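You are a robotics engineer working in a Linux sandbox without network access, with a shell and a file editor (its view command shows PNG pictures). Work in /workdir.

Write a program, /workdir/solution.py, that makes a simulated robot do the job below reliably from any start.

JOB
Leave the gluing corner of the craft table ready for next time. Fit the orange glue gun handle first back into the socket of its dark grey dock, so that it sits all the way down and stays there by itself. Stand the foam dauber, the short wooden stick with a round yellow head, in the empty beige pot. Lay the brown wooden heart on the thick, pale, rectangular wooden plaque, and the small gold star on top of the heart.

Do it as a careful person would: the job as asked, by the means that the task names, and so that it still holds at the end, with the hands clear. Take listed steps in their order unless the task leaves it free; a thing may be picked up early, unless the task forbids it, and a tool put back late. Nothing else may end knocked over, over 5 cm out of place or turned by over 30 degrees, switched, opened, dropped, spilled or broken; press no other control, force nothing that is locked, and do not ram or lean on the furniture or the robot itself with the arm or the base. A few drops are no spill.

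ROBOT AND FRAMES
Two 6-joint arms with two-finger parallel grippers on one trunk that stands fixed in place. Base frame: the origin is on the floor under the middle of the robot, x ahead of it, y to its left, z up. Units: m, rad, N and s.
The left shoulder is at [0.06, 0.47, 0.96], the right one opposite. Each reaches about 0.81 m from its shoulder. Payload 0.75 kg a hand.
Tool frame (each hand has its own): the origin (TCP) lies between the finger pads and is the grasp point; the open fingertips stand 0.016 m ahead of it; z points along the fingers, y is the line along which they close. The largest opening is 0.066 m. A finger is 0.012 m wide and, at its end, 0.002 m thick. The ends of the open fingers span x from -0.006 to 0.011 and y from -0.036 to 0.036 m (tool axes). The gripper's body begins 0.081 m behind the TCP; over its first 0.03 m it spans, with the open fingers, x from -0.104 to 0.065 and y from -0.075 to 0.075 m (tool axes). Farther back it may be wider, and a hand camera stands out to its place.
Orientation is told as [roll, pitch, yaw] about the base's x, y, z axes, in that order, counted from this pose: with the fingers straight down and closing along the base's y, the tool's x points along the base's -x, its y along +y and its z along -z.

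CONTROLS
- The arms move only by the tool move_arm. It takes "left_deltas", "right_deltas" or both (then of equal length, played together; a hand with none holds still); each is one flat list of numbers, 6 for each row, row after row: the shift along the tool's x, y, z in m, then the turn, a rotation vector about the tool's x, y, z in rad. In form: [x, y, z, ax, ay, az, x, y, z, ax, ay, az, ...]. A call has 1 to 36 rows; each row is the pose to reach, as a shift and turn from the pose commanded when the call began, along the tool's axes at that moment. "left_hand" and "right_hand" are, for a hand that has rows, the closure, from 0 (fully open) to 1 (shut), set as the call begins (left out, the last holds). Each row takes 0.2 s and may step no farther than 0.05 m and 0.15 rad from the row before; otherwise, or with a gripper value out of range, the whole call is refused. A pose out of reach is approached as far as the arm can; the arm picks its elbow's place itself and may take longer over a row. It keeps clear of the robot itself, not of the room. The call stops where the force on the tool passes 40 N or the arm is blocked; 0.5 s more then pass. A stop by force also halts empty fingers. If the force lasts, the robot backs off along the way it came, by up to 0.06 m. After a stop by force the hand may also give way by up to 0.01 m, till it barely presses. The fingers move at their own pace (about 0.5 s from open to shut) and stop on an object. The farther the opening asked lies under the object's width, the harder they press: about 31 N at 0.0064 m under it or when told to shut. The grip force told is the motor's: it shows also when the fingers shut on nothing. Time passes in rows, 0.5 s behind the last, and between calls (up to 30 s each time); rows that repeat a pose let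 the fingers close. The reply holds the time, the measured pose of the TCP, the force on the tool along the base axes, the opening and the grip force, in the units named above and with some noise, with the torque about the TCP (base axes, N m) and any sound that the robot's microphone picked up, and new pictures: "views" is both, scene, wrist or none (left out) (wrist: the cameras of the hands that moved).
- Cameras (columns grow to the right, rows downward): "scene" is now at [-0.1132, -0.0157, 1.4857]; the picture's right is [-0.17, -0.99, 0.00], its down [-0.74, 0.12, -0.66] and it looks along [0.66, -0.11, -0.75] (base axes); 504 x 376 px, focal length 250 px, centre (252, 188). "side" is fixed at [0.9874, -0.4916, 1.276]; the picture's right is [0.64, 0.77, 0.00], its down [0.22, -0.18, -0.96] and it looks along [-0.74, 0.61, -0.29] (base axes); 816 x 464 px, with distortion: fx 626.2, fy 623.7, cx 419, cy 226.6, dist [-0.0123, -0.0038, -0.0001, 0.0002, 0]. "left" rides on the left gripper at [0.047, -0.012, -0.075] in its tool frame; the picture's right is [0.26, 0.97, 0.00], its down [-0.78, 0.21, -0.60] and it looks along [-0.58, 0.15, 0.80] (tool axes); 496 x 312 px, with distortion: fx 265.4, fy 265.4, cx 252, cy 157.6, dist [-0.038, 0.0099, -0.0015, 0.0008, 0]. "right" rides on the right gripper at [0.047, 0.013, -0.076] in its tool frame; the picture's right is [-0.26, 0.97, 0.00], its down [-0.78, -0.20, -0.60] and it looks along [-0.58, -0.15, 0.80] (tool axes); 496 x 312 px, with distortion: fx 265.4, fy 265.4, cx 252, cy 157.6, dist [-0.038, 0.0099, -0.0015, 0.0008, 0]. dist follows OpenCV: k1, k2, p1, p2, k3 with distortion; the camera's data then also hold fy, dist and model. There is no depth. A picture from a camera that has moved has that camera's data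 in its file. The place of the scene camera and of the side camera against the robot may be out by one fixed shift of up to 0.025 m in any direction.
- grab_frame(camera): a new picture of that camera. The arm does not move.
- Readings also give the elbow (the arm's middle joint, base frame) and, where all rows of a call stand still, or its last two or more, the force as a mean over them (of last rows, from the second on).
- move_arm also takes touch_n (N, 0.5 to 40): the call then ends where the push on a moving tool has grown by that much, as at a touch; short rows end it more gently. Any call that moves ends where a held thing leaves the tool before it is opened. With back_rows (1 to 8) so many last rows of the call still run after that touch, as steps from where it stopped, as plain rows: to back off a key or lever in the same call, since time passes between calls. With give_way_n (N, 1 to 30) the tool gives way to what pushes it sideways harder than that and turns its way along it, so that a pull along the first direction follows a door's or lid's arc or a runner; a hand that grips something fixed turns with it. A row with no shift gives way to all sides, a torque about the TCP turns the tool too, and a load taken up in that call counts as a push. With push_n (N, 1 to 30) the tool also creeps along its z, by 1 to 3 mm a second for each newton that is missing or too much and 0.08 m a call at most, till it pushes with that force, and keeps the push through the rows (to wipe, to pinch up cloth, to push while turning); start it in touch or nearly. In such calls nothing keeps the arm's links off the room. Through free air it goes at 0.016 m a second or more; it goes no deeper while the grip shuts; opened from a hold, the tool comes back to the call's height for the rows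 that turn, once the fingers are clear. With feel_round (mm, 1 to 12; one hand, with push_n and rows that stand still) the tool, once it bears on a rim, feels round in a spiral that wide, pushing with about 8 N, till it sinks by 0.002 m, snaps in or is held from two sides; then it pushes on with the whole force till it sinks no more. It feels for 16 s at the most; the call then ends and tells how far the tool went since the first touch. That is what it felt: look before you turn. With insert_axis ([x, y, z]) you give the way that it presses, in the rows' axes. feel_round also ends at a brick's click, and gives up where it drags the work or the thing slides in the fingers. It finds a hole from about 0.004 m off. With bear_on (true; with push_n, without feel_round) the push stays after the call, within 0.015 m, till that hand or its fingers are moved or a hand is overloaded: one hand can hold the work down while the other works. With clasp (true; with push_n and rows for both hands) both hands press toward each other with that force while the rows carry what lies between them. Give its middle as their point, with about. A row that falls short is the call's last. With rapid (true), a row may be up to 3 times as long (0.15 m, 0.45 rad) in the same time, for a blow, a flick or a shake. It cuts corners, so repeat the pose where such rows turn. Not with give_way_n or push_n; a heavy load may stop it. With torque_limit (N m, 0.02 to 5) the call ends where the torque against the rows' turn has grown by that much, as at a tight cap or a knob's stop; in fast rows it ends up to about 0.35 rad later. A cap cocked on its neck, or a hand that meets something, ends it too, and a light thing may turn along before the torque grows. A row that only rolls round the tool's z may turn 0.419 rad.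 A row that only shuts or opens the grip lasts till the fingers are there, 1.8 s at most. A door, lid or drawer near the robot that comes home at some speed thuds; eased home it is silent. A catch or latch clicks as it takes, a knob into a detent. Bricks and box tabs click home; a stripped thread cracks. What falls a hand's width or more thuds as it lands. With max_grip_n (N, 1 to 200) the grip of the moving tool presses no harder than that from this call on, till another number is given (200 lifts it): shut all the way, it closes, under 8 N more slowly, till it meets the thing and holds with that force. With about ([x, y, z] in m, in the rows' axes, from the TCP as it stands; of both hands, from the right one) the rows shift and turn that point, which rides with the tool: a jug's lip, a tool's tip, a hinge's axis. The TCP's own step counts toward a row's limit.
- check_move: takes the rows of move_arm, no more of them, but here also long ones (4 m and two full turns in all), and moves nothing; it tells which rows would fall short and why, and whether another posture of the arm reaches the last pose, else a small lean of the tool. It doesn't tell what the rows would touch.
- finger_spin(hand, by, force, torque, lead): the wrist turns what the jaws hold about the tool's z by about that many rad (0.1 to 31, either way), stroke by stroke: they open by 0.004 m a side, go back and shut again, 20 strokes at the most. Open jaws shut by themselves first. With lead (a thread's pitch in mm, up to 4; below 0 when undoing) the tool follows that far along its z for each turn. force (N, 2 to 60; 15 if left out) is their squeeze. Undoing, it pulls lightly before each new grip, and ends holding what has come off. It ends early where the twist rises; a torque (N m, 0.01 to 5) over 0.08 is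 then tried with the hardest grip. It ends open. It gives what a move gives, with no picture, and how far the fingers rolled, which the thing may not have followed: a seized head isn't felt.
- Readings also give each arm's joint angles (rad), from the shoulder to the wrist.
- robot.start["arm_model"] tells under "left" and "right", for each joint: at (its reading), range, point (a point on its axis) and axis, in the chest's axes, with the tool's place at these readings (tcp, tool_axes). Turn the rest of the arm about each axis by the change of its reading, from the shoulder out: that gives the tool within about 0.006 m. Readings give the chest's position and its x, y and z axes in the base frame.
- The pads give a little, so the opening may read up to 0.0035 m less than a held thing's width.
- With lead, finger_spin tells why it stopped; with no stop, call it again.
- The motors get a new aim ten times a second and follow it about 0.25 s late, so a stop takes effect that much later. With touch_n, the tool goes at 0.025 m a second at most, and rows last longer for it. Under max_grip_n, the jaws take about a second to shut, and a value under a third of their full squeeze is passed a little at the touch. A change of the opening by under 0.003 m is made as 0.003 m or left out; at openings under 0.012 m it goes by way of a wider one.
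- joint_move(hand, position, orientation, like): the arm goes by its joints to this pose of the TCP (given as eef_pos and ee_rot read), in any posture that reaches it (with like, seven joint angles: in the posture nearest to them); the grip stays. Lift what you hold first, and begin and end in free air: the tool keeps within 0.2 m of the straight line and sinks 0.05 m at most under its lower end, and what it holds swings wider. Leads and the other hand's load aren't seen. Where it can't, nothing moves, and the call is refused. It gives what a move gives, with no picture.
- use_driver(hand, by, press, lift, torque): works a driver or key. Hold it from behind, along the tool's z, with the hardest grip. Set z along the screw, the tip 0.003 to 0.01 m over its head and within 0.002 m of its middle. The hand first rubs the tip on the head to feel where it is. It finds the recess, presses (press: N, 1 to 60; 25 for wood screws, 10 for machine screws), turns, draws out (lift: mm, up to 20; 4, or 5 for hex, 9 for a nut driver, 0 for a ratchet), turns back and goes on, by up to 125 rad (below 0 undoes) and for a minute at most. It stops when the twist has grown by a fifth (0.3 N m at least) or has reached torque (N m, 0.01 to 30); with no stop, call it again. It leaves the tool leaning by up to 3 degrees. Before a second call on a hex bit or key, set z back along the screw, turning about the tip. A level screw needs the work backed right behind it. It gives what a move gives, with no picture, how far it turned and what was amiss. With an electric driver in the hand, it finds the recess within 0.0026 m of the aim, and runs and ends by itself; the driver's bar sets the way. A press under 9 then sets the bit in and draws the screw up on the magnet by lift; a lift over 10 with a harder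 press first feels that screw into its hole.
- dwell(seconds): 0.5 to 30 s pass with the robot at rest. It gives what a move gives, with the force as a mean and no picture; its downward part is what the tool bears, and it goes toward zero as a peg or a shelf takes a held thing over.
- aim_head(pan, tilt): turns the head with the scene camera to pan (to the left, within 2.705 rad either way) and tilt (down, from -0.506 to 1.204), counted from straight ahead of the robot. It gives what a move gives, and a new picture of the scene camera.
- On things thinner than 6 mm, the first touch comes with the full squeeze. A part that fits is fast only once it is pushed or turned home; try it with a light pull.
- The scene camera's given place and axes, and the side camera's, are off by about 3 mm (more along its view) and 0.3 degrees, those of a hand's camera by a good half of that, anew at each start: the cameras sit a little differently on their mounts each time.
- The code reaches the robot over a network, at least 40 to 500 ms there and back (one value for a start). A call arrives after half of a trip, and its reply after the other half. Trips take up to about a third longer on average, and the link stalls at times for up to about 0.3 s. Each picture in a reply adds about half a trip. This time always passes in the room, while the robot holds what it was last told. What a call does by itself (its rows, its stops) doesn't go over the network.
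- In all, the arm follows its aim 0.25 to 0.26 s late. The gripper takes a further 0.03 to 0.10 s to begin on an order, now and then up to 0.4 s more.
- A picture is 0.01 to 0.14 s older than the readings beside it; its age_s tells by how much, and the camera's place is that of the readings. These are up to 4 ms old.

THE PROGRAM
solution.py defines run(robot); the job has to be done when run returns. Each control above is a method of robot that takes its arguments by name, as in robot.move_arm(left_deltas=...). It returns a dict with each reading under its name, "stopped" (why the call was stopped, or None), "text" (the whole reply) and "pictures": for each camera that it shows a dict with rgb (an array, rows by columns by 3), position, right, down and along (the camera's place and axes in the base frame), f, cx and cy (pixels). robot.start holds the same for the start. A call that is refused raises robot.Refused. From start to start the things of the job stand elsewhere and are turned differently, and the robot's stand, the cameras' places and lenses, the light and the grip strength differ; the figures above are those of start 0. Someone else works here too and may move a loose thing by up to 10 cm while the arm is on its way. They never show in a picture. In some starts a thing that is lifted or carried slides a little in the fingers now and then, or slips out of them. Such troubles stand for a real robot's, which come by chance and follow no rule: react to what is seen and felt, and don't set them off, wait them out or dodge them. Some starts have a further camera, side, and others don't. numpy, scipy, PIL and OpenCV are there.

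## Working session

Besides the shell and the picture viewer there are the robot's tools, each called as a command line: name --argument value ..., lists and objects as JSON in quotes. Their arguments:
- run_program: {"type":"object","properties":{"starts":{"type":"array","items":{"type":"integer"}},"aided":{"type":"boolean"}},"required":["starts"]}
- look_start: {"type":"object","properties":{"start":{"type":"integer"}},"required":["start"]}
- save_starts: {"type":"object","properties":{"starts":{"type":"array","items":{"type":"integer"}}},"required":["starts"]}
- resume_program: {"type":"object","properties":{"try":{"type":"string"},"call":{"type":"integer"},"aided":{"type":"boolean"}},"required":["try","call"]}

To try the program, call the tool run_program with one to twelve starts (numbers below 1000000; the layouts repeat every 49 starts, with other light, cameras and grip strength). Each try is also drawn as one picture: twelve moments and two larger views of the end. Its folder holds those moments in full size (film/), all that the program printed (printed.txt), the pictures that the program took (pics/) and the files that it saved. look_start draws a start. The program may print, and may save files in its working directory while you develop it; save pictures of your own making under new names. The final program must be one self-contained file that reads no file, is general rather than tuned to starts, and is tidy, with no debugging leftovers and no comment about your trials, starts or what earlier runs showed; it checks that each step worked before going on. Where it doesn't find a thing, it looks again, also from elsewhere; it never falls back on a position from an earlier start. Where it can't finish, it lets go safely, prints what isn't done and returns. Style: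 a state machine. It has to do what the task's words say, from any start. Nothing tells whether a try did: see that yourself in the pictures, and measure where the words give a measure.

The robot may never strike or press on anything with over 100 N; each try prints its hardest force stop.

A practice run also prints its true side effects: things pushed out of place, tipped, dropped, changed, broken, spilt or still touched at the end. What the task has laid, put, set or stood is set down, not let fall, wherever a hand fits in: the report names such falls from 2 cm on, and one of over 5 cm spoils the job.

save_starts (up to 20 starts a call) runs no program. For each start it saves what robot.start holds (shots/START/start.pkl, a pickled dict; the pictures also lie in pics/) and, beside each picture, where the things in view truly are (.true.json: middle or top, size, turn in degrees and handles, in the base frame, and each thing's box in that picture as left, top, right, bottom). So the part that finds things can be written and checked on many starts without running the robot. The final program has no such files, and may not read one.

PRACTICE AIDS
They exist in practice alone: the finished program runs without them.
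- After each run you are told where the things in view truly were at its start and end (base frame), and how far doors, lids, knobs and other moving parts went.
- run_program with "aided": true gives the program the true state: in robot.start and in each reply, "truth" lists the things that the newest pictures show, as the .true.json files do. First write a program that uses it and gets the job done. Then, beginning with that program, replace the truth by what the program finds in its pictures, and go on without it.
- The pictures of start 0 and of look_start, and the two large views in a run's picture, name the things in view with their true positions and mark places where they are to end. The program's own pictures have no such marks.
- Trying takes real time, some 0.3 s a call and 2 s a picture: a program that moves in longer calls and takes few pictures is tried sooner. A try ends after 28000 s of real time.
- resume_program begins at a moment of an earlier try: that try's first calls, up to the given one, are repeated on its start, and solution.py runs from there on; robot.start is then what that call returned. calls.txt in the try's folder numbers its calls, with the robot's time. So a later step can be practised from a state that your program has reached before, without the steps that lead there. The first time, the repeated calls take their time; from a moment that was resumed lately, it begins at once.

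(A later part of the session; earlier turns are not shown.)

```bash
cd /workdir; cat src/p4_world.py
```

```text
# ---------------------------------------------------------------------------------- the filter

BLOCKS = [(side, part) for side in SIDES for part in ('joints', 'flex', 'mount')] + ['scene', *SHAPES]
SLOT = {block: np.arange(6 * k, 6 * k + 6) for k, block in enumerate(BLOCKS)}
STATES = 6 * len(BLOCKS)
IDENTITY = np.eye(4)


def spread(shifts, degrees):
    """The covariance of a pose from its standard deviations."""
    return np.diag(np.r_[np.broadcast_to(shifts, 3), np.broadcast_to(degrees, 3) * DEG] ** 2)


FLEX = spread(0.0008, 0.2)
NEWLY_FOUND = spread((0.015, 0.015, 0.0004), (0.3, 0.3, 12))
TUMBLED = spread((0.015, 0.015, 0.008), 12)
SET_DOWN = spread((0.003, 0.003, 0.0015), (1.2, 1.2, 4))
IN_FINGERS = spread((0.002, 0.0008, 0.002), (2.5, 5, 2.5))

# The three edges of a finger that its own camera sees against the room.
FINGER_EDGES = np.array([((0.0058, 0.0001, 0.0159), (0.0008, 0.0001, 0.0159)),
                         ((-0.0039, 0.0007, 0.0098), (-0.0176, 0.0045, -0.0289)),
                         ((0.0092, 0.0052, 0.0096), (0.0162, 0.0198, -0.0246))])


class Evidence(namedtuple('Evidence', 'share edges colour')):
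    """The share of a thing's outline in view, and the shares of that and of its colours that a picture bears out."""

    @property
    def score(self):
        return self.edges * (0.55 + 0.45 * self.colour)

    def is_plain(self, name):
        """Whether it is beyond doubt; the grain of the wood can mimic the star's short edges."""
        return self.share > 0.5 and self.edges > (0.55 if name == 'star' else 0.45)


# Under the first score a thing is gone; over the second it is seen; over the third it is accepted at a new place.
SCORES = {'dock': (0.25, 0.40, 0.52), 'gun': (0.22, 0.38, 0.52), 'heart': (0.25, 0.42, 0.56), 'pot': (0.25, 0.42, 0.52),
          'dauber': (0.25, 0.42, 0.52), 'plaque': (0.20, 0.35, 0.48), 'star': (0.20, 0.36, 0.50)}


def read_pose(reply, side):
    T = shift(reply[f'{side}_eef_pos'])
    T[:3, :3] = Rotation.from_euler('xyz', reply[f'{side}_ee_rot']).as_matrix()
    return T @ FINGERS_DOWN


class World:
    """The true poses of hands, cameras and things, as far as readings and pictures tell them.

    An arm's state is an offset for each joint, a small flex of the tool that fades as the arm moves,
    and the error of its camera's mount. A thing's state nudges a base pose, on the table or in a hand.
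    """

    def __init__(self, start):
        self.x, self.P = np.zeros(STATES), np.zeros((STATES, STATES))
        self.base, self.holder, self.known, self.confirmed = {}, {}, set(), set()
        self.q, self.opening, self.table_look, self.overview = {}, {}, {}, None
        self.reset('scene', spread(0.013, 0.4))
        for side in SIDES:
            self.reset((side, 'joints'), np.diag(np.radians([1.2, 0.8, 0.8, 3.2, 1.0, 3.0]) ** 2))
            self.reset((side, 'flex'), FLEX)
            self.reset((side, 'mount'), spread(0.0018, 0.25))
        self.read(start)
        self.mount = {side: inv(read_pose(start, side)) @ View(side, start['pictures'][side]).given for side in SIDES}

    def fork(self):
        twin = copy.copy(self)
        for field in ('x', 'P', 'base', 'holder', 'known'):
            setattr(twin, field, getattr(self, field).copy())
        return twin

    def reset(self, block, covariance):
        slot = SLOT[block]
        self.x[slot] = self.P[slot] = self.P[:, slot] = 0
        self.loosen(block, covariance)

    def loosen(self, block, covariance):
        self.P[np.ix_(SLOT[block], SLOT[block])] += covariance

    def read(self, reply):
        """Takes in the arms' readings."""
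        for side in SIDES:
            q = joint_angles(side, read_pose(reply, side))
            travel = norm(q - self.q.get(side, q))
            kept, flex = math.exp(-travel / 0.5), SLOT[side, 'flex']
            self.x[flex] *= kept
            self.P[flex] *= kept
            self.P[:, flex] *= kept
            self.loosen((side, 'flex'), (1 - kept ** 2) * FLEX)
            self.loosen((side, 'joints'), travel * (0.05 * DEG) ** 2 * np.eye(6))
            self.q[side], self.opening[side] = q, reply[f'{side}_grip_width']

    # Poses, at the present state or at another one.

    def joints(self, side):
        return self.q[side] + self.x[SLOT[side, 'joints']]

    def tool(self, side, x=None):
        x = self.x if x is None else x
        return tool_pose(side, self.q[side] + x[SLOT[side, 'joints']]) @ nudge(IDENTITY, x[SLOT[side, 'flex']])

    def readings_for(self, side, tool):
        """The joint readings at which the tool truly has this pose."""
        unflexed = tool @ inv(nudge(IDENTITY, self.x[SLOT[side, 'flex']]))
        return joint_angles(side, unflexed) - self.x[SLOT[side, 'joints']]

    def camera(self, view, x):
        if view.camera == 'scene':
            return nudge(view.given, x[SLOT['scene']])
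        side = view.camera
        return self.tool(side, x) @ nudge(inv(tool_pose(side, self.q[side])) @ view.given, x[SLOT[side, 'mount']])

    def in_hand(self, name):
        return nudge(self.base[name], self.x[SLOT[name]])

    def thing(self, name, x=None):
        x = self.x if x is None else x
        T = nudge(self.base[name], x[SLOT[name]])
        return self.tool(self.holder[name], x) @ T if name in self.holder else T

    def things(self, without=()):
        """The poses of the things that aren't held, also of those that have gone missing from there."""
        return {name: self.thing(name) for name in self.base if name not in without and name not in self.holder}

    def arm(self, side, with_load=False):
        load = [(SHAPES[name].solids, self.thing(name)) for name in self.holder if self.holder[name] == side]
        return arm_parts(side, self.joints(side), self.opening[side]) + (load if with_load else [])

    def jacobian(self, pose_at, blocks):
        J, here = np.zeros((6, STATES)), pose_at(self.x)
        for k in np.concatenate([SLOT[block] for block in blocks if block in SLOT]):
            x = self.x.copy()
            x[k] += 1e-4
            J[:, k] = difference(pose_at(x), here) / 1e-4
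        return J

    def thing_jacobian(self, name):
        side = self.holder.get(name)
        return self.jacobian(lambda x: self.thing(name, x), [name, (side, 'joints'), (side, 'flex')])

    def camera_jacobian(self, view):
        blocks = [view.camera] + [(view.camera, part) for part in ('joints', 'flex', 'mount')]
        return self.jacobian(lambda x: self.camera(view, x), blocks)

    # What happens to things.

    def put(self, name, pose, covariance):
        self.holder.pop(name, None)
        self.base[name] = pose
        self.known.add(name)
        self.reset(name, covariance)

    def hold(self, name, side, in_hand):
        self.put(name, in_hand, np.zeros((6, 6)))
        self.holder[name] = side
        self.may_slide(name, 1.0)

    def may_slide(self, name, scale):
        """Allows for a held thing having shifted or turned about the fingertips."""
        lever = np.eye(6)
        lever[:3, 3:] = np.cross(np.eye(3), self.in_hand(name)[:3, 3] - PAD).T
        self.loosen(name, scale ** 2 * lever @ IN_FINGERS @ lever.T)

    # Pictures.

    def prepare(self, view):
        """Sets a view's pose, masks the robot in it and samples the table's colour."""
        view.pose = self.camera(view, self.x)
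        view.blocked[:] = 0
        for side in SIDES:
            doubt = math.sqrt(self.P[(SLOT[side, 'joints'][3],) * 2]) * 0.3 + 0.006
            parts = self.arm(side)
            if side == view.camera:
                parts = [(FINGER_BODY, T) for T in finger_poses(self.tool(side), self.opening[side])]
                doubt = 0.0012 + 2 * math.sqrt(self.P[(SLOT[side, 'mount'][0],) * 2])
            for body, T in parts:
                for frame in body.frames:
                    view.block(apply(T, frame), min(doubt / view.pixel_size(T[:3, 3]), 30))
        table = self.table_points(0.012, 0.012)
        table = table[self.unhidden(view, table)]
        self.table_look[view.camera] = view.sample_table(table, self.table_look.get(view.camera))

    def table_points(self, step, margin):
        """Points on the free part of the table's corner, or all over the work area while the dock is unknown."""
        points = grid(*WORK_AREA, step) + TABLE * Z
        if 'dock' not in self.known:
            return points
        local = apply(inv(self.thing('dock')), points)
        return points[(CORNER.gaps(local) < -margin) & (FITTINGS.gaps(local) > margin)]

    def unhidden(self, view, points, owner=None):
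        """Which points of a thing, or of the table, show. A held thing is near the camera and gets a margin."""
        shown = view.shows(points)
        for name in self.known:
            T, margin = inv(self.thing(name)), 0.003 if self.holder.get(name) == view.camera and name != owner else -0.0008
            if shown.any():
                shown[shown] = ~SHAPES[name].solids.hides(apply(T, view.eye), apply(T, points[shown]), margin)
        return shown

    def outline(self, view, name):
        """A thing's visible edge samples, in its own frame, and their share of all that could show from there."""
        T, shape = self.thing(name), SHAPES[name]
        eye = apply(inv(T), view.eye)
        points, directions = shape.contour(eye)
        shown, covered = self.unhidden(view, apply(T, points), name), shape.solids.hides(eye, points)
        if CONTAINER.get(name) in self.known:
            into = inv(self.thing(CONTAINER[name])) @ T
            if norm(into[:2, 3]) < 0.03 and into[2, 2] > 0.9:
                container, inside = SHAPES[CONTAINER[name]], apply(into, points)
                covered |= container.solids.hides(apply(into, eye), inside) | (inside[:, 2] < container.height)
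                shown &= ~covered
        return points[shown], directions[shown], shown.sum() / max((~covered).sum(), 1)

    def evidence(self, view, name):
        T, shape = self.thing(name), SHAPES[name]
        points, directions, share = self.outline(view, name)
        if len(points) < 8:
            return Evidence(0.0, 0.0, 0.0)
        points = apply(T, points)
        offsets, strengths = view.find_edges(view.project(points), view.across(points, directions @ T[:3, :3].T)[0], 2)
        tolerance = max(0.9, 0.0008 / view.pixel_size(points.mean(0)))
        edges = np.mean(view.sureness(strengths) * np.exp(-(offsets / tolerance) ** 4))
        spots = apply(T, shape.spot)
        shown = self.unhidden(view, spots + unit(view.eye - spots) * shape.spot_depth[:, None], name)
        shown &= np.bincount(shape.spot_colour, shown)[shape.spot_colour] > 1
        colour = view.colour_fit(spots[shown], shape.spot_colour[shown], np.zeros((1, 3)))[0] if shown.any() else 0.6
        return Evidence(share, edges, colour)

    def is_gone(self, view, name, share=0.6):
        """Whether a thing is plainly missing from a view that should show this share of it."""
        evidence = self.evidence(view, name)
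        return evidence.share > share and evidence.score < SCORES[name][0]

    def correct(self, prior, J, errors, weights, scale):
        """One robust step from the present state toward the measured errors; returns the information used."""
        step = np.zeros(STATES)
        for _ in range(4):
            weighted = J.T * (weights / (1 + ((errors - J @ step) / scale) ** 2) ** 2)
            information = weighted @ J
            step = np.linalg.solve(np.eye(STATES) + self.P @ information, self.P @ weighted @ errors + prior - self.x)
        self.x = self.x + step
        return information

    def settle_on(self, information):
        self.P = np.linalg.solve(np.eye(STATES) + self.P @ information, self.P)
        self.P = (self.P + self.P.T) / 2

    @staticmethod
    def edge_rows(view, points, directions, pose, pose_jacobian, camera_jacobian):
        """Pixels and normals of edge samples given in a moving frame, and how the state shifts them."""
        points = apply(pose, points)
        normals, rates = view.across(points, directions @ pose[:3, :3].T)
        J = (np.c_[rates, np.cross(points - pose[:3, 3], rates)] @ pose_jacobian
             - np.c_[rates, np.cross(points - view.eye, rates)] @ camera_jacobian)
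        return view.project(points), normals, J

    def fit(self, view, names, reaches, prior=None):
        """Updates the state from the edges of these things, seeking them within ever smaller reaches."""
        prior = self.x.copy() if prior is None else prior
        camera, moves = self.camera_jacobian(view), {name: self.thing_jacobian(name) for name in names}
        information = np.zeros((STATES, STATES))
        for count, reach in enumerate(reaches):
            view.pose = self.camera(view, self.x)
            if count % 3 == 0:
                outlines = {name: self.outline(view, name)[:2] for name in names}
            rows = [self.edge_rows(view, *outlines[name], self.thing(name), moves[name], camera) for name in names]
            if sum(len(row[0]) for row in rows) < 8:
                break
            pixels, normals, J = (np.concatenate(column) for column in zip(*rows))
            offsets, strengths = view.find_edges(pixels, normals, reach)
            information = self.correct(prior, J, offsets, 0.6 * view.sureness(strengths), 0.4 + 0.3 * reach)
        self.settle_on(information)
        view.pose = self.camera(view, self.x)

    def fit_fingers(self, view):
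        """Finds where a hand's camera sits from the edges of the open fingers."""
        side, prior = view.camera, self.x.copy()
        points = np.concatenate([np.linspace(a, b, count) for (a, b), count in zip(FINGER_EDGES, (4, 12, 12))])
        directions = np.repeat(unit(FINGER_EDGES[:, 1] - FINGER_EDGES[:, 0]), (4, 12, 12), 0)
        camera = self.camera_jacobian(view)
        moves = self.jacobian(lambda x: self.tool(side, x), [(side, 'joints'), (side, 'flex')])
        for reach in (14, 10, 7, 5, 3, 3):
            view.pose = self.camera(view, self.x)
            rows = [self.edge_rows(view, apply(T, points), directions @ T[:3, :3].T, self.tool(side), moves, camera)
                    for T in finger_poses(IDENTITY, self.opening[side])]
            pixels, normals, J = (np.concatenate(column) for column in zip(*rows))
            offsets = view.find_edges(pixels, normals, reach)[0]
            beside = [view.at(view.image, pixels + (offsets + d)[:, None] * normals).max(1) for d in (-4, 4)]
            clear = ((np.minimum(*beside) < 0.5) & (np.maximum(*beside) > 0.62)
                     & ((pixels > 8) & (pixels < view.size - 8)).all(1))
            information = self.correct(prior, J, offsets, 0.6 * clear, reach / 3)
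        self.settle_on(information)

    def align(self, view, names):
        """Where the camera's pose is much in doubt, brings the outlines of the things roughly onto the picture."""
        camera, prior = self.camera_jacobian(view), self.x.copy()
        outlines = {name: self.outline(view, name) for name in names}
        names = [name for name in names if len(outlines[name][0])]
        if not names:
            return
        points = np.vstack([apply(self.thing(name), outlines[name][0]) for name in names])
        directions = np.vstack([outlines[name][1] @ self.thing(name)[:3, :3].T for name in names])
        moves = {name: self.thing_jacobian(name) for name in names}

        def rows():
            found = [self.edge_rows(view, outlines[name][0], np.tile(axis @ self.thing(name)[:3, :3], (len(outlines[name][0]), 1)),
                                    self.thing(name), moves[name], camera)
                     for axis in view.pose[:3, :2].T for name in names]
            return (np.concatenate(column) for column in zip(*found))

        J = list(rows())[2]
        doubt = np.sqrt(np.median(((J @ self.P) * J).sum(1)))
        if doubt < 2.5:
            return
        span, start, best = int(min(3.5 * doubt + 4, 75)), view.pose, (-1.0, None)
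        maps = np.pad(view.edge_maps(3), ((0, 0), (2 * span, 2 * span), (2 * span, 2 * span)), constant_values=0.15)
        for roll in np.linspace(-1, 1, 9) * min(0.8 * doubt, 8) * DEG:
            view.pose = start @ turn(roll * Z)
            pixels = np.clip(np.round(view.project(points)), -span, view.size + span - 1).astype(int)
            total = sum(maps[layer, row + span:row + 3 * span + 1, column + span:column + 3 * span + 1]
                        for layer, (column, row) in zip(view.edge_layers(points, directions), pixels))
            if total.max() > best[0]:
                best = (total.max(), view.project(points) + np.unravel_index(total.argmax(), total.shape)[::-1] - span)
        for _ in range(3):
            view.pose = self.camera(view, self.x)
            pixels, normals, J = rows()
            self.correct(prior, J, ((np.vstack([best[1]] * 2) - pixels) * normals).sum(1), 4.0 / len(J), 1e3)
        view.pose = self.camera(view, self.x)

    def track(self, view):
        """Refines the state from the known things in a view; returns those that it bears out."""
        names = sorted(name for name in self.known if self.outline(view, name)[2] > 0.15)
        start = self.fork()
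        start.align(view, sorted(self.known - set(self.holder)))
        for _ in range(3):
            trial = start.fork()
            trial.fit(view, names, (6, 5, 4, 3, 2.5, 2, 2), self.x)
            seen = [name for name in names if trial.evidence(view, name).score > SCORES[name][1]]
            if seen == names or not seen:
                break
            names = seen
        if seen:
            self.x, self.P = trial.x, trial.P
        view.pose = self.camera(view, self.x)
        return set(seen)

    def trials(self, view, name, poses, covariance=NEWLY_FOUND):
        """The states that result from fitting a thing at each of the poses, with scores, if they are plausible."""
        for pose in poses:
            trial = self.fork()
            if name in self.holder:
                trial.hold(name, self.holder[name], inv(self.tool(self.holder[name])) @ pose)
            else:
                trial.put(name, pose, covariance)
            size, steps = (0.008, 12) if covariance is TUMBLED else (0.004, 6)
            trial.fit(view, [name], np.linspace(np.clip(size / view.pixel_size(pose[:3, 3]), 2, 10), 2, steps))
            evidence = trial.evidence(view, name)
            view.pose = self.camera(view, self.x)
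            if evidence.share > (0.2 if name in self.holder else 0.5) and evidence.colour > 0.45 and not trial.overlaps(name):
                yield evidence.score - 0.07 * (covariance is TUMBLED), trial

    def adopt(self, view, name, trials):
        """Goes over to the best of the trials, if the picture bears it out well, and better than the old place."""
        score, trial = max(trials, key=lambda option: option[0], default=(0, None))
        needed = max(SCORES[name][2], self.evidence(view, name).score + 0.15 if name in self.known else 0)
        if score > needed:
            vars(self).update(vars(trial))
            view.pose = self.camera(view, self.x)
        return score > needed

    def overlaps(self, name):
        """Whether a thing would stand inside another that is not made to take it."""
        points = apply(self.thing(name), SHAPES[name].solids.points)
        return points[:, 2].min() < TABLE - 0.008 or any(SHAPES[other].solids.gap(apply(inv(self.thing(other)), points)) < -0.004
                   for other in self.known - set(self.holder) - {name, CONTAINER.get(name)} if CONTAINER.get(other) != name)

    def unexplained(self, view, name, bearer):
        """The view without the edges of the other things, and without all of those that would cover a flat one."""
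        view = view.fork()
        for other in self.known - {name}:
            T, shape = self.thing(other), SHAPES[other]
            if SHAPES[name].is_flat and other != bearer and BEARERS.get(other, [[None]])[0][0] != name:
                for frame in shape.solids.frames:
                    view.block(apply(T, frame), 1.5)
            elif bearer != CONTAINER.get(name, '') or other != bearer:
                points, directions, _ = self.outline(view, other)
                for point, direction in zip(points, directions):
                    view.block(apply(T, point + np.outer((-0.004, 0, 0.004), direction)), 1.5)
        return view

    def search(self, view, name, near=None, fallen=False):
        """Seeks a thing on the table, all over its corner or near a point, and on the things that can bear it."""
        shape, places = SHAPES[name], grid(*WORK_AREA, 0.004) + TABLE * Z
        if name != 'dock':
            places = self.table_points(0.003 if name == 'star' else 0.004, 0.008)
        if near is not None:
            places = places[norm(places[:, :2] - near[:2], axis=1) < 0.15]
        places = places[view.shows(places + shape.height / 2 * Z)] - TABLE * Z
        surfaces = [(None, TABLE, places, NEWLY_FOUND)]
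        for other, height in BEARERS.get(name, ()):
            if other in self.known and other not in self.holder:
                T = self.thing(other)
                below = apply(inv(T), places + (T[2, 3] + height - 0.002) * Z)
                gaps = SHAPES[other].solids.gaps(below)
                surfaces.append((other, T[2, 3] + height, places[gaps < 0], NEWLY_FOUND))
                if fallen and shape.is_flat:
                    leaning = places[(gaps > -0.004) & (gaps < shape.extent)]
                    surfaces.append((other, T[2, 3] + 0.6 * height, leaning, TUMBLED))
        if fallen and not shape.is_flat:
            surfaces.append((None, TABLE + 0.008, places, TUMBLED))
        trials = []
        for bearer, height, places, covariance in surfaces:
            if len(places):
                rest_of_view = self.unexplained(view, name, bearer)
                for rest in shape.rests[:None if fallen else 1]:
                    poses = rest_of_view.candidates(name, resting_poses(name, height, rest), places, 4 if bearer else 7)
                    trials += self.trials(rest_of_view, name, poses, covariance)
        return self.adopt(view, name, trials)

    def search_in_hand(self, view, name):
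        """Seeks a held thing that has slid along the fingers or turned between them."""
        tool, in_hand = self.tool(self.holder[name]), self.in_hand(name)
        poses = [tool @ shift(PAD) @ turn(pitch * DEG * Y) @ turn(yaw * DEG * Z) @ shift(-PAD) @ in_hand
                 for pitch in range(-36, 37, 4) for yaw in (-14, -7, 0, 7, 14)]
        slides = grid((-0.014, -0.014), (0.014, 0.014), 0.002) @ tool[:3, [0, 2, 1]].T
        return self.adopt(view, name, self.trials(view, name, view.candidates(name, poses, slides, 5)))

    def see(self, view, wanted, fallen=()):
        """Takes in a picture; returns the things seen. Wanted things, and those that are gone, are sought in it."""
        side = view.camera
        if side in SIDES and self.opening[side] > 0.05 and side not in self.holder.values():
            if self.P[(SLOT[side, 'mount'][0],) * 2] > 0.0003 ** 2:
                self.fit_fingers(view)
        for name in self.known - set(self.holder):
            self.loosen(name, spread((0.0002, 0.0002, 0), (0, 0, 0.1)))
        self.prepare(view)
        seen = self.track(view)
        for name in SHAPES:
            if name in self.holder:
                doubtful = name in wanted and self.outline(view, name)[2] > 0.2 and self.evidence(view, name).score < 0.65
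                found = doubtful and self.search_in_hand(view, name)
            elif name in self.known:
                evidence = self.evidence(view, name)
                doubtful = evidence.share > 0.25 if name in wanted else self.is_gone(view, name)
                if name in seen:
                    doubtful = doubtful and name in fallen and evidence.score < 0.7
                near = self.thing(name)[:3, 3] if name in self.confirmed | seen else None
                found = doubtful and self.search(view, name, near, name in fallen)
            else:
                found = name in wanted and self.search(view, name, fallen=name in fallen)
            seen |= {name} if found else set()
        if side == 'scene' and not self.holder:
            self.overview = view
        return seen

    def bare_spots(self, name):
        """Where a thing may be put for a while: where it is, and where the overview shows nothing unknown."""
        view, around = self.overview, np.vstack([0.02 * circle(Z, 6), 0.04 * circle(Z, 12)])
        places = self.table_points(0.025, 0.04)
        bare = view.mean_of(view.colour_maps(), list(COLOURS).index('pale'), around, places)
        return [np.r_[self.thing(name)[:2, 3], TABLE], *places[bare > 0.6]]
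```

```bash
cd /workdir; cat src/p5_planning.py
```

```text
# ---------------------------------------------------------------------------------- planning

STAND_OFF = 0.07
SAFE_HEIGHT = 0.11   # at which an empty hand passes over things that may have been moved unseen

RELAY_COST = 2.0
# A push: a hand, its tool's pose against the thing at the start, and its stroke.
Push = namedtuple('Push', 'side start stroke')
RUN_UP, PUSH = 0.02, 0.035


class Leg(namedtuple('Leg', 'side grasp stop')):
    """One carry: a hand, its grasp, and the thing's pose at a stop on the table, or None if it goes to its place."""

    @property
    def relay(self):
        return self.stop is not None


class Clutter:
    """What one arm, and the thing that it holds, must keep clear of."""

    def __init__(self, world, side, without=(), other_parked=False, loaded=True):
        self.side = side
        self.held = [(SHAPES[name].solids, world.in_hand(name)) for name in world.holder
                     if loaded and world.holder[name] == side]
        self.things = [(SHAPES[name].solids, T) for name, T in world.things(without).items()]
        self.points = np.vstack([apply(T, body.points) for body, T in self.things] + [-Z])
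        other = arm_parts(OTHER[side], PARKED, OPEN) if other_parked else world.arm(OTHER[side], with_load=True)
        self.other_arm = cKDTree(np.vstack([apply(T, body.points) for body, T in other]))
        self.into_dock = inv(world.thing('dock')) if 'dock' in world.known else None

    def parts(self, q, opening):
        parts = arm_parts(self.side, q, opening)
        return parts + [(body, parts[2][1] @ in_hand) for body, in_hand in self.held]

    def height(self, q, opening):
        """How high the hand and its load are above the table."""
        return min(apply(T, body.corners)[:, 2].min() for body, T in self.parts(q, opening)[2:]) - TABLE

    def gap(self, q, opening, floor):
        """The least clearance at joint angles q; floor is the height from which it counts for fingers and load."""
        parts = self.parts(q, opening)
        tips = np.vstack([apply(T, FINGER_TIP) for _, T in parts[3:5]])
        gaps = [body.gap((tips - T[:3, 3]) @ T[:3, :3]) for body, T in self.things]
        for (body, T), height in zip(parts, (0.03, 0.08, max(floor, 0.015), floor, floor, floor)):
            points = apply(T, body.points[::3])
            near = self.points[norm(self.points - points.mean(0), axis=1) < 0.22]
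            gaps += [body.gap((near - T[:3, 3]) @ T[:3, :3]), apply(T, body.corners)[:, 2].min() - TABLE - height,
                     self.other_arm.query(points[::2], distance_upper_bound=0.1)[0].min() - 0.035]
            if self.into_dock is not None:
                gaps.append(FITTINGS.gap(apply(self.into_dock, points)))
        return min(gaps)

    def gap_at(self, tool, opening, floor=-1.0):
        return self.gap(joint_angles(self.side, tool), opening, floor)


def backed_off(tool, distance):
    """Tool poses moved back and up, in the plane between the fingers."""
    up = Z - tool[..., :3, 1] * tool[..., 2:3, 1]
    out = tool.copy()
    out[..., :3, 3] += distance * unit(up - tool[..., :3, 2])
    return out


def clears_table(tools, opening, slack=0.0):
    """Whether the open hand is above the table at tool poses; the fingertips may brush it."""
    points = np.vstack([*(apply(T, FINGER_BODY.corners[:8]) for T in finger_poses(IDENTITY, opening)), HAND_BODY.corners[:24]])
    return (tools[..., 2, :3] @ points.T).min(-1) + tools[..., 2, 3] > TABLE - 0.002 - slack


def reach_cost(side, tool, rise, slack=0.0):
    """The strain of working at tool poses: there, lifted, and backed off."""
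    return (strain(side, tool, slack) + 0.5 * strain(side, shift(rise * Z) @ tool, slack)
            + 0.15 * strain(side, backed_off(tool, STAND_OFF), slack + 0.05))


def swing_cost(side, start, end):
    """The cost of rolling the wrist between two tool poses; a long roll would tip the load."""
    roll = np.abs(joint_angles(side, start)[..., 5] - joint_angles(side, end)[..., 5])
    return np.where(roll < 2.4, 0.15 * roll ** 2, np.inf)


def goal_poses(step, support):
    """The poses in which the step's thing may end; the gun's nozzle belongs over the drip pad."""
    yaws = [0] if step.thing == 'gun' else range(0, 360, 10)
    return np.array([support @ shift(step.seat) @ turn(yaw * DEG * Z) for yaw in yaws])


def lowest_first(costs, count):
    """The indices of the lowest finite costs."""
    order = np.argsort(costs, axis=None)[:count]
    return [np.unravel_index(k, costs.shape) for k in order if np.isfinite(costs.flat[k])]


class Ends:
    """Poses in which a leg may end, and the least that it costs to go on from each.

    The full cost of going on takes long to work out; that is done by check, when it is first asked for.
    """

    def __init__(self, poses, onward=0.0, check=None):
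        self.poses, self.onward, self.check = poses, onward + np.zeros(len(poses)), check
        self.unchecked = np.full(len(poses), check is not None)

    def cost(self, k):
        if self.unchecked[k]:
            self.onward[k], self.unchecked[k] = self.check(k), False
        return self.onward[k]


class CarryPlanner:
    """Chooses hand and grasp for a step, with stops on the table for a new grasp where one carry can't do it."""

    def __init__(self, world, step):
        self.world, self.step, self.name = world, step, step.thing
        self.shape, self.grasps, self.now = SHAPES[step.thing], GRASPS[step.thing], world.thing(step.thing)
        self.support, self.rise = world.thing(step.support), step.rim + HOVER
        self.others = {name: (SHAPES[name].solids, T) for name, T in world.things({self.name}).items()}
        ground = {name for name, (body, T) in self.others.items()
                  if name == step.support or body.gap(apply(inv(T) @ self.now, self.shape.solids.points)) < 0.003}
        self.ground_points = np.vstack([apply(T, body.points) for body, T in map(self.others.get, ground)])
        self.clutter = {side: Clutter(world, side, ground | {self.name}, other_parked=True, loaded=False) for side in SIDES}

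    def crowding(self, side, thing, tool, opening, least=0.005):
        """The cost of having little room round the hand at a thing's place; infinite if it would touch."""
        gap, own = 1.0, apply(thing, self.shape.solids.points)
        rests_on = self.ground_points[self.ground_points[:, 2] > own[:, 2].min() + 0.004]
        entry = entry_pose(self.name, thing, tool)
        for pose in (tool, *(backed_off(entry, distance) for distance in (0.004, 0.015, 0.035, STAND_OFF))):
            parts = [(FINGER_BODY, T) for T in finger_poses(pose, opening)] + [(HAND_BODY, pose)]
            gap = min(gap, self.clutter[side].gap_at(pose, opening),
                      *(body.gap(apply(inv(T), rests_on)) + 0.003 for body, T in parts))
            if gap < least or pose is not tool and min(body.gap(apply(inv(T), own)) for body, T in parts) < 0.001:
                return np.inf
        return (max(0.025 - gap, 0) / 0.011) ** 2

    def effort(self, side, tools, start=None, slack=0.0):
        """The cost of working at tool poses, coming from the start; infinite where the hand would be in the table."""
        costs = np.full(tools.shape[:-2], np.inf)
        clear = clears_table(tools, self.grasps.opening, slack / 20)
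        costs[clear] = reach_cost(side, tools[clear], self.rise, slack)
        return costs if start is None else costs + swing_cost(side, start, tools)

    def best_end(self, side, grasp, ends, opening, start=None, least=0.005, slack=0.0):
        """The cost and the pose of the easiest of the ends for a thing that is held in this grasp."""
        costs, best = self.effort(side, ends.poses @ grasp, start, slack), (np.inf, None)
        for k, in lowest_first(costs + ends.onward, 20):
            if costs[k] + ends.onward[k] < best[0] and costs[k] + ends.cost(k) < best[0]:
                room = self.crowding(side, ends.poses[k], ends.poses[k] @ grasp, opening, least)
                best = cheaper(best, (costs[k] + ends.cost(k) + room, ends.poses[k]))
        return best

    def estimates(self, side, costs, ends, start=None):
        """The costs of the grasps, each with that of the easiest among a sample of the ends."""
        usable, sample = np.isfinite(costs), np.flatnonzero(np.isfinite(ends.onward))
        sample, grasps = sample[::len(sample) // 400 + 1], self.grasps.poses[usable]
        efforts = self.effort(side, ends.poses[sample, None] @ grasps, None if start is None else start @ grasps)
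        totals = costs.copy()
        totals[usable] += (efforts + ends.onward[sample, None]).min(0, initial=np.inf)
        return totals

    def first_leg(self, costs, ends, relay):
        """The cost and the leg of the easiest carry from where the thing is to one of the ends."""
        picks, best = self.now @ self.grasps.poses, (np.inf, None)
        for side in SIDES:
            pick, tried = costs[side] + self.effort(side, picks), 0
            estimates = self.estimates(side, pick, ends, self.now)
            for k, in lowest_first(estimates, 400):
                if estimates[k] >= best[0] or tried == 30:
                    break
                cost, grasp = pick[k] + self.crowding(side, self.now, picks[k], self.grasps.opening), self.grasps.poses[k]
                if cost < best[0]:
                    onward, end = self.best_end(side, grasp, ends, self.grasps.release, picks[k])
                    best, tried = cheaper(best, (cost + onward, Leg(side, grasp, end if relay else None))), tried + 1
        return best

    def is_free(self, stop, room=0.008):
        """Whether the thing has room in this pose on the table."""
        points = apply(stop, self.shape.solids.points[::2])
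        local = apply(inv(self.world.thing('dock')), points)
        return (CORNER.gaps(local).max() < 0.008 - room and FITTINGS.gap(local) > room
                and all(min(body.gap(apply(inv(T), points)), self.shape.solids.gap(apply(inv(stop) @ T, body.points))) > room
                        for body, T in self.others.values() if norm(T[:3, 3] - stop[:3, 3]) < 0.3))

    def free_stops(self, rest):
        """Poses on the bare table in which the thing rests this way; one from which it could fall off costs more."""
        centred = shift(-apply(rest, self.shape.middle) * (rest[2, 2] < 0.9) * (1, 1, 0)) @ rest
        poses = [shift(spot) @ turn(yaw * DEG * Z) @ centred
                 for spot in self.world.bare_spots(self.name) for yaw in range(0, 360, 15)]
        poses = np.array([pose for pose in poses if self.is_free(pose)]).reshape(-1, 4, 4)
        local = apply(inv(self.world.thing('dock')), poses[:, :3, 3])
        return Ends(poses, (np.maximum(self.shape.height + 0.015 - (TABLE_EDGES - local[:, :2]).min(1), 0) / 0.035) ** 2)

    def stops_before(self, costs, ends, rest):
        """The stops in which the thing rests this way, with the costs of a leg from each to one of the ends."""
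        stops, options, rows = self.free_stops(rest), [], []
        usable = clears_table(shift(TABLE * Z) @ rest @ self.grasps.poses, self.grasps.opening)
        for side in SIDES:
            estimates = self.estimates(side, np.where(usable, costs[side], np.inf), ends)
            tried = ((k, *self.best_end(side, self.grasps.poses[k], ends, self.grasps.release))
                     for k, in lowest_first(estimates, 150))
            for k, cost, end in itertools.islice((option for option in tried if option[1] < np.inf), 40):
                grasp = self.grasps.poses[k]
                options.append((side, grasp))
                rows.append(costs[side][k] + cost + self.effort(side, stops.poses @ grasp, end @ grasp))
        table = np.reshape(rows, (len(options), len(stops.poses))) + stops.onward + RELAY_COST

        def check(s):
            stop = stops.poses[s]
            return min(table[k, s] + self.crowding(options[k][0], stop, stop @ options[k][1], self.grasps.opening)
                       for k, in lowest_first(table[:, s], 4))

        return Ends(stops.poses, table.min(0, initial=np.inf), check)

    def plan(self, shunned=()):
        """The next leg, or None; shunned lists hands and grasps that have failed.

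        The last stop is an upright one; a thing that lies may first be laid down anew, on the same side.
        """
        costs = {side: self.grasps.costs.copy() for side in SIDES}
        for side, grasp in shunned:
            costs[side] += 2.0 * (norm(self.grasps.poses[:, :3, :3] - grasp[:3, :3], axis=(1, 2)) < 0.5)
        ends = Ends(goal_poses(self.step, self.support))
        best = self.first_leg(costs, ends, relay=False)
        rest = max(self.shape.rests, key=lambda pose: pose[2, :3] @ self.now[2, :3])
        for rest, good_enough in ((IDENTITY, 6), (rest, 25)):
            if best[0] > good_enough:
                ends = self.stops_before(costs, ends, rest)
                best = cheaper(best, self.first_leg(costs, ends, relay=True))
        return best[1]

    def end_of(self, leg, grasp):
        """The pose in which the held thing can end its leg, given the grasp that it now has; or None."""
        poses = goal_poses(self.step, self.support)
        if leg.relay:
            poses = [nudge(leg.stop, np.r_[0, 0, 0, 0, 0, yaw * DEG]) for yaw in (0, -5, 5)]
            poses = np.array([pose for pose in poses if self.is_free(pose, 0.004)]).reshape(-1, 4, 4)
        return self.best_end(leg.side, grasp, Ends(poses), self.grasps.release, self.world.tool(leg.side), 0.002, 0.08)[1]

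    def best_stop(self, side, grasp, origin):
        """A place on the table for a held thing that can't go on in this grasp; failing that, where it came from."""
        for rest in self.shape.rests:
            stop = self.best_end(side, grasp, self.free_stops(rest), self.grasps.release, self.world.tool(side), slack=0.04)[1]
            if stop is not None:
                return stop
        return origin

    def push_cost(self, way):
        """The cost of where a push this way leaves the thing: crowded, near the table's edge, or far from both arms."""
        others = cKDTree(np.vstack([apply(T, body.points)[:, :2] for body, T in self.others.values()]))
        rooms = []
        for distance in (0, PUSH / 2, PUSH):
            points = apply(self.now, self.shape.solids.points) + distance * way
            local = apply(inv(self.world.thing('dock')), points * (1, 1, 0) + TABLE * Z)
            rooms.append(min(others.query(points[:, :2])[0].min(), FITTINGS.gap(local), 0.01 - CORNER.gaps(local).max()))
        if min(rooms[1:]) < min(rooms[0], 0.004) - 0.002:
            return np.inf
        before, after = (min(norm(points.mean(0) - back - shoulder) for shoulder in SHOULDER.values()) for back in (PUSH * way, 0))
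        return 200 * (max(0.03 - rooms[2], 0) + max(after - 0.58, 0)) if after < max(before, 0.64) else np.inf

    def push_start(self, tool, way):
        """The pose from which the shut fingers, coming this way toward the tool pose, are about to meet the thing."""
        for distance in np.arange(self.shape.height + self.shape.extent + 0.03, 0, -0.005):
            fingers = finger_poses(inv(self.now) @ shift(-distance * way) @ tool, 0.0)
            if min(FINGER_BODY.gap(apply(inv(T), self.shape.solids.points)) for T in fingers) < 0:
                on_trigger = self.name == 'gun' and min(FINGER_BODY.gap(apply(inv(T), TRIGGER)) for T in fingers) < 0.012
                return None if on_trigger else shift(-(distance + RUN_UP) * way) @ tool
        return None

    def plan_push(self):
        """A push with the shut fingers that takes the thing off what it leans on, or into the open, or None."""
        points, best = apply(self.now, self.shape.solids.points), (np.inf, None)
        middle = np.r_[points[:, :2].mean(0), points[:, 2].min() + (0.001 if self.shape.is_flat else 0.008)]
        tools = np.array([flat_pinch(middle, heading * DEG, tilt * DEG, 0, 0.003)[0]
                          for heading in range(0, 360, 15) for tilt in range(0, 61, 12)])
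        clutter = {side: Clutter(self.world, side, {self.name}, other_parked=True) for side in SIDES}
        for way in circle(Z, 24):
            stroke, result = (RUN_UP + PUSH) * way, self.push_cost(way)
            for side in SIDES:
                costs = (result + reach_cost(side, shift(-0.04 * way) @ tools, HOVER) + strain(side, tools)
                         + 2 * (1 + tools[:, 2, 2]))
                for k, in lowest_first(costs, 6):
                    start = self.push_start(tools[k], way) if costs[k] < best[0] else None
                    if start is not None and np.isfinite(reach_cost(side, start, HOVER)):
                        cost = costs[k] + self.push_crowding(clutter[side], start, stroke)
                        best = cheaper(best, (cost, Push(side, inv(self.now) @ start, stroke)))
        return best[1]

    def push_crowding(self, clutter, start, stroke):
        """The cost of having little room round the shut fingers on their way down and along; infinite if they touch."""
        points = apply(self.now, self.shape.solids.points)
        way_down = [backed_off(start, distance) for distance in (STAND_OFF, 0.04, 0.02, 0)]
        gaps = [clutter.gap_at(pose, 0.0) for pose in (*way_down, shift(stroke) @ start)]
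        own = min(FINGER_BODY.gap(apply(inv(T), points)) for pose in way_down for T in finger_poses(pose, 0.0))
        return 100 * max(0.012 - min(gaps), 0) if min(gaps) > 0 and gaps[0] > 0.015 and own > 0.004 else np.inf


def joint_path(vias, step):
    """Joint angles along straight pieces between the vias, no more than step apart."""
    pieces = [np.linspace(a, b, int(norm((b - a) * [1, 1, 0.7, 0.4, 0.4, 0.3]) / step) + 2)[1:]
              for a, b in zip(vias, vias[1:])]
    return np.vstack(pieces)


def find_route(clutter, start, goal, opening):
    """A free way between two postures, as a list of vias: level, straight, over the top, or round about."""
    side, heights = clutter.side, np.array([clutter.height(q, opening) for q in (start, goal)])
    floor = min(0.03 if clutter.held else 0.16, *heights) - 0.025
    ends, end_gaps = [tool_pose(side, q) for q in (start, goal)], [clutter.gap(q, opening, floor) for q in (start, goal)]
    if end_gaps[1] < 0:
        return None

    def is_free(q):
        tip = tool_pose(side, q)[:3, 3]
        close = [gap - 0.003 for gap, T in zip(end_gaps, ends) if norm(T[:3, 3] - tip) < 0.04]
        return clutter.gap(q, opening, floor) >= min([np.clip(min(end_gaps) - 0.003, 0.012, 0.022), *close])

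    rises = (heights.max() if clutter.held else SAFE_HEIGHT) - heights
    level = [joint_angles(side, shift(rise * Z) @ T) for rise, T in zip(rises, ends) if rise > 0.01]
    ways = [level, []] if norm(ends[0][:2, 3] - ends[1][:2, 3]) > 0.05 else [[]]
    lift, draw = np.array([0, -1, 0, 0, 0.5, 0]), np.array([0, -1, 1, 0, 0, 0])
    for a, up in itertools.product((0.06, 0.12, 0.2, 0.3, 0.45, 0.6), (lift, (lift + draw) / 2, draw)):
        ways += [[(start + goal) / 2 + a * up], [start + a * up, goal + a * up]]
    chance = np.random.default_rng(0)
    for _ in range(40):
        ways.append([q + chance.uniform(0, 0.5) * lift + chance.normal(0, 0.15, 6) for q in (start, goal)])
    for way in ways:
        path = joint_path([start, *way, goal], 0.035)
        easy = all(np.isfinite(strain(side, tool_pose(side, q), 0.1)) for q in way)
        if easy and all(map(is_free, np.vstack([path[2::5], path]))):
            return [start, *way, goal]
    return None


def viewpoints(world, side, target, distance, elevation, avoid=()):
    """Tool poses that give this hand's camera a free view of the target, the best first.

    Views along the directions in avoid come late.
    """
    rolls = np.array([turn(roll * DEG * Z) @ turn(-5 * DEG * X) for roll in range(0, 360, 20)])
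    cameras, costs = [], []
    for scale, rise, heading in itertools.product((0.85, 1, 1.2, 1.45), range(20, 90, 10), range(0, 360, 15)):
        outward = turn(heading * DEG * Z) @ turn((90 + rise) * DEG * Y)
        cameras.append(shift(target) @ outward @ shift(-scale * distance * Z) @ rolls)
        again = sum(10 * max(outward[:3, 2] @ direction - 0.7, 0) for direction in avoid)
        costs.append((math.log(scale) / 0.25) ** 2 + ((rise - elevation) / 20) ** 2 + again)
    cameras = np.concatenate(cameras)
    tools = cameras @ inv(world.mount[side])
    travel = norm(joint_angles(side, tools) - world.joints(side), axis=1)
    costs = np.repeat(costs, len(rolls)) + strain(side, tools) + 0.4 * travel
    clutter = Clutter(world, side)
    screens = [(SHAPES[name].solids, T) for name, T in world.things().items()] + world.arm(OTHER[side])
    screens = [(body, inv(T)) for body, T in screens if body.gap(apply(inv(T), target[None])) > 0.02]
    aims = target + np.vstack([0.02 * circle(Z, 4), 0 * Z])
    for k, in lowest_first(costs, 400):
        eye = cameras[k][:3, 3]
        hidden = np.any([body.hides(apply(T, eye), apply(T, aims)) for body, T in screens], axis=0)
        if hidden.sum() <= 1 and clutter.gap_at(tools[k], OPEN, floor=0.06) > 0.035:
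            yield tools[k]
```

```bash
cd /workdir; cat src/p6_motion.py
```

```text
# ---------------------------------------------------------------------------------- moving

FAST, GENTLE, SLOW = 0.036, 0.016, 0.006   # metres a row


class Setback(Exception):
    """A step didn't go as planned."""


class Lag:
    """How far each joint's reading trails its command: by a sag, and by friction against the way it last turned."""

    def __init__(self):
        friction = np.array([0.003, 0.019, 0.007, 0.003, 0.005, 0.004])
        self.mean = np.c_[[0, 0.008, 0, 0, 0.002, 0], friction]
        self.P = np.array([np.diag([0.006, 0.3 * play]) ** 2 for play in friction])
        self.heading = np.zeros(6)

    def at(self, heading):
        return self.mean[:, 0] - heading * self.mean[:, 1]

    def learn(self, lag, wanted, moved):
        """Takes in the lag after a move; a joint that has stuck has more friction than its lag shows."""
        stuck = (abs(wanted) > 0.002) & (moved / np.where(wanted, wanted, 1) < 0.3)
        self.P[:, 0, 0] += 0.0015 ** 2 + (0.02 * norm(wanted)) ** 2
        H = np.c_[np.ones(6), -self.heading]
        PH = np.einsum('jab,jb->ja', self.P, H)
        gain = PH / ((H * PH).sum(1) + np.where(abs(wanted) > 0.002, 0.002, 0.01) ** 2)[:, None]
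        self.mean += gain * (lag - 0.003 * stuck * self.heading - self.at(self.heading))[:, None]
        self.mean[:, 1] = np.clip(self.mean[:, 1], 0, 0.03)
        self.P -= gain[:, :, None] * PH[:, None, :]


def by_turns(start, path):
    """Shoulder and elbow of a stretched arm take turns in a short move in which they would work against each other."""
    shoulder, elbow = (path[-1] - start)[1:3]
    if path[-1][2] > STRETCHED or shoulder * elbow >= 0 or abs(elbow) > 0.12 or norm(path[-1] - start) > 0.25:
        return path
    raised = start + min(shoulder, 0) * np.array([0, 1, 0, 0, -1, 0]) + min(elbow, 0) * np.array([0, 0, 1, 0, -1, 0])
    slack = 0.004 * np.array([0, -1, -1, 0, 2, 0])
    return joint_path([start, start + slack, raised + slack, raised, path[-1]], 0.004)


class Driver:
    """Moves the arms to true poses, making up for the sag and the friction of their joints."""

    def __init__(self, robot, world):
        self.robot, self.world = robot, world
        self.aim = {side: world.q[side].copy() for side in SIDES}
        self.lag = {side: Lag() for side in SIDES}

    def call(self, control, **arguments):
        try:
            reply = getattr(self.robot, control)(**arguments)
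        except self.robot.Refused as refusal:
            raise Setback(f'{control} was refused: {refusal}') from refusal
        if 'left_eef_pos' in reply:
            self.world.read(reply)
        return reply

    def picture(self, camera):
        """A picture together with fresh readings."""
        side, views = (camera, 'wrist') if camera in SIDES else (next(iter(self.world.holder.values()), 'left'), 'scene')
        return View(camera, self.send(side, [self.aim[side]], views=views)['pictures'][camera])

    def send(self, side, aims, **options):
        """One call that commands these joint angles, a row for each."""
        origin = inv(tool_pose(side, self.aim[side]))
        rows = [difference(origin @ tool_pose(side, q), IDENTITY) for q in aims]
        reply = self.call('move_arm', **{f'{side}_deltas': np.ravel(rows).tolist()}, **options)
        self.aim[side] = aims[-1]
        trouble = reply['stopped'] or ('out of reach' in reply['text'] and 'out of reach')
        if trouble:
            self.aim[side], self.lag[side] = self.world.q[side].copy(), Lag()
            raise Setback(f'the {side} arm was stopped: {trouble}')
        for name, holder in self.world.holder.items():
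            if f'{holder}_hand' not in options and self.world.opening[holder] < GRASPS[name].widths[0]:
                raise Setback(f'the {name} has slipped out')
        return reply

    def follow(self, side, path, pace, learn=True, **options):
        """Moves the joint readings along a finely spaced path, easing in and out."""
        lag, start = self.lag[side], self.world.q[side]
        path, aims = by_turns(start, path), [self.aim[side]]
        for before, q in zip([start, *path], path):
            lag.heading = np.clip(lag.heading + (q - before) / 0.002, -1, 1)
            aims.append(q - lag.at(lag.heading))
        poses = [tool_pose(side, q) for q in aims]
        steps = np.array([difference(a, b) for a, b in zip(poses[1:], poses)])
        effort = np.maximum(norm(steps[:, :3], axis=1) / pace, norm(steps[:, 3:], axis=1) / min(4 * pace, 0.115))
        marks = np.r_[0, np.cumsum(effort + 1e-9)]
        paces = np.minimum(np.convolve(np.ones(math.ceil(marks[-1])), [0.3, 0.4, 0.3]), 1)
        times = np.cumsum(paces) / paces.sum() * marks[-1]
        rows = np.array([np.interp(times, marks, column) for column in np.transpose(aims)]).T
        rows = np.vstack([rows, rows[-1], rows[-1]])
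        for chunk in np.array_split(rows, math.ceil(len(rows) / 24)):
            self.send(side, chunk, **options)
        if learn:
            lag.learn(self.world.q[side] - self.aim[side], path[-1] - start, self.world.q[side] - start)

    def travel(self, side, goal, **options):
        """Goes by a free route to true joint angles."""
        world = self.world
        clutter = Clutter(world, side)
        vias = find_route(clutter, world.joints(side), goal, world.opening[side] if clutter.held else OPEN)
        if vias is None:
            raise Setback(f'there is no free way for the {side} arm')
        path = joint_path(vias, 0.02) + world.q[side] - world.joints(side)
        play = 0.5 * self.lag[side].mean[:, 1]
        for k in reversed(range(len(path) - 1)):   # a joint can't follow reversals that are small against its friction
            path[k] = np.clip(path[k + 1], path[k] - play, path[k] + play)
        self.follow(side, path, 0.7 * FAST if clutter.held else FAST, **options)

    def slide(self, side, target, pace, **options):
        """Goes in a straight line to a true tool pose."""
        start = self.world.tool(side)
        step = difference(target, start)
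        count = int(max(norm(step[:3]) / 0.005, norm(step[3:]) / 0.03)) + 1
        poses = np.array([nudge(start, step * (k + 1) / count) for k in range(count)])
        if not np.isfinite(strain(side, poses[-1], 0.14)):
            raise Setback(f'the {side} arm would be overstretched')
        self.follow(side, self.world.readings_for(side, poses), pace, **options)

    def arrive(self, side, target, pace, sideways, upright, point=PAD, **options):
        """Slides to a pose and corrects until a point of the tool is within both tolerances; returns what it is off."""
        heights = []
        for _ in range(4):
            self.slide(side, target, pace, **options)
            error = apply(self.world.tool(side), point) - apply(target, point)
            heights.append(error[2])
            if norm(error[:2]) < sideways and abs(error[2]) < upright:
                break
            if min(heights) > 0.005 and sum(heights[1:]) > 0.013:
                self.lag[side] = Lag()
                raise Setback(f'the {side} hand is held up by something under it')
            pace, options = SLOW, {}
        return error

    def set_fingers(self, side, opening, force=200):
        self.send(side, [self.aim[side]] * 5, **{f'{side}_hand': float(1 - opening / OPEN)}, max_grip_n=force)

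    def park(self, side):
        if norm(self.world.q[side] - PARKED) > 0.2:
            self.travel(side, PARKED, learn=False, **{f'{side}_hand': 0.0})
```

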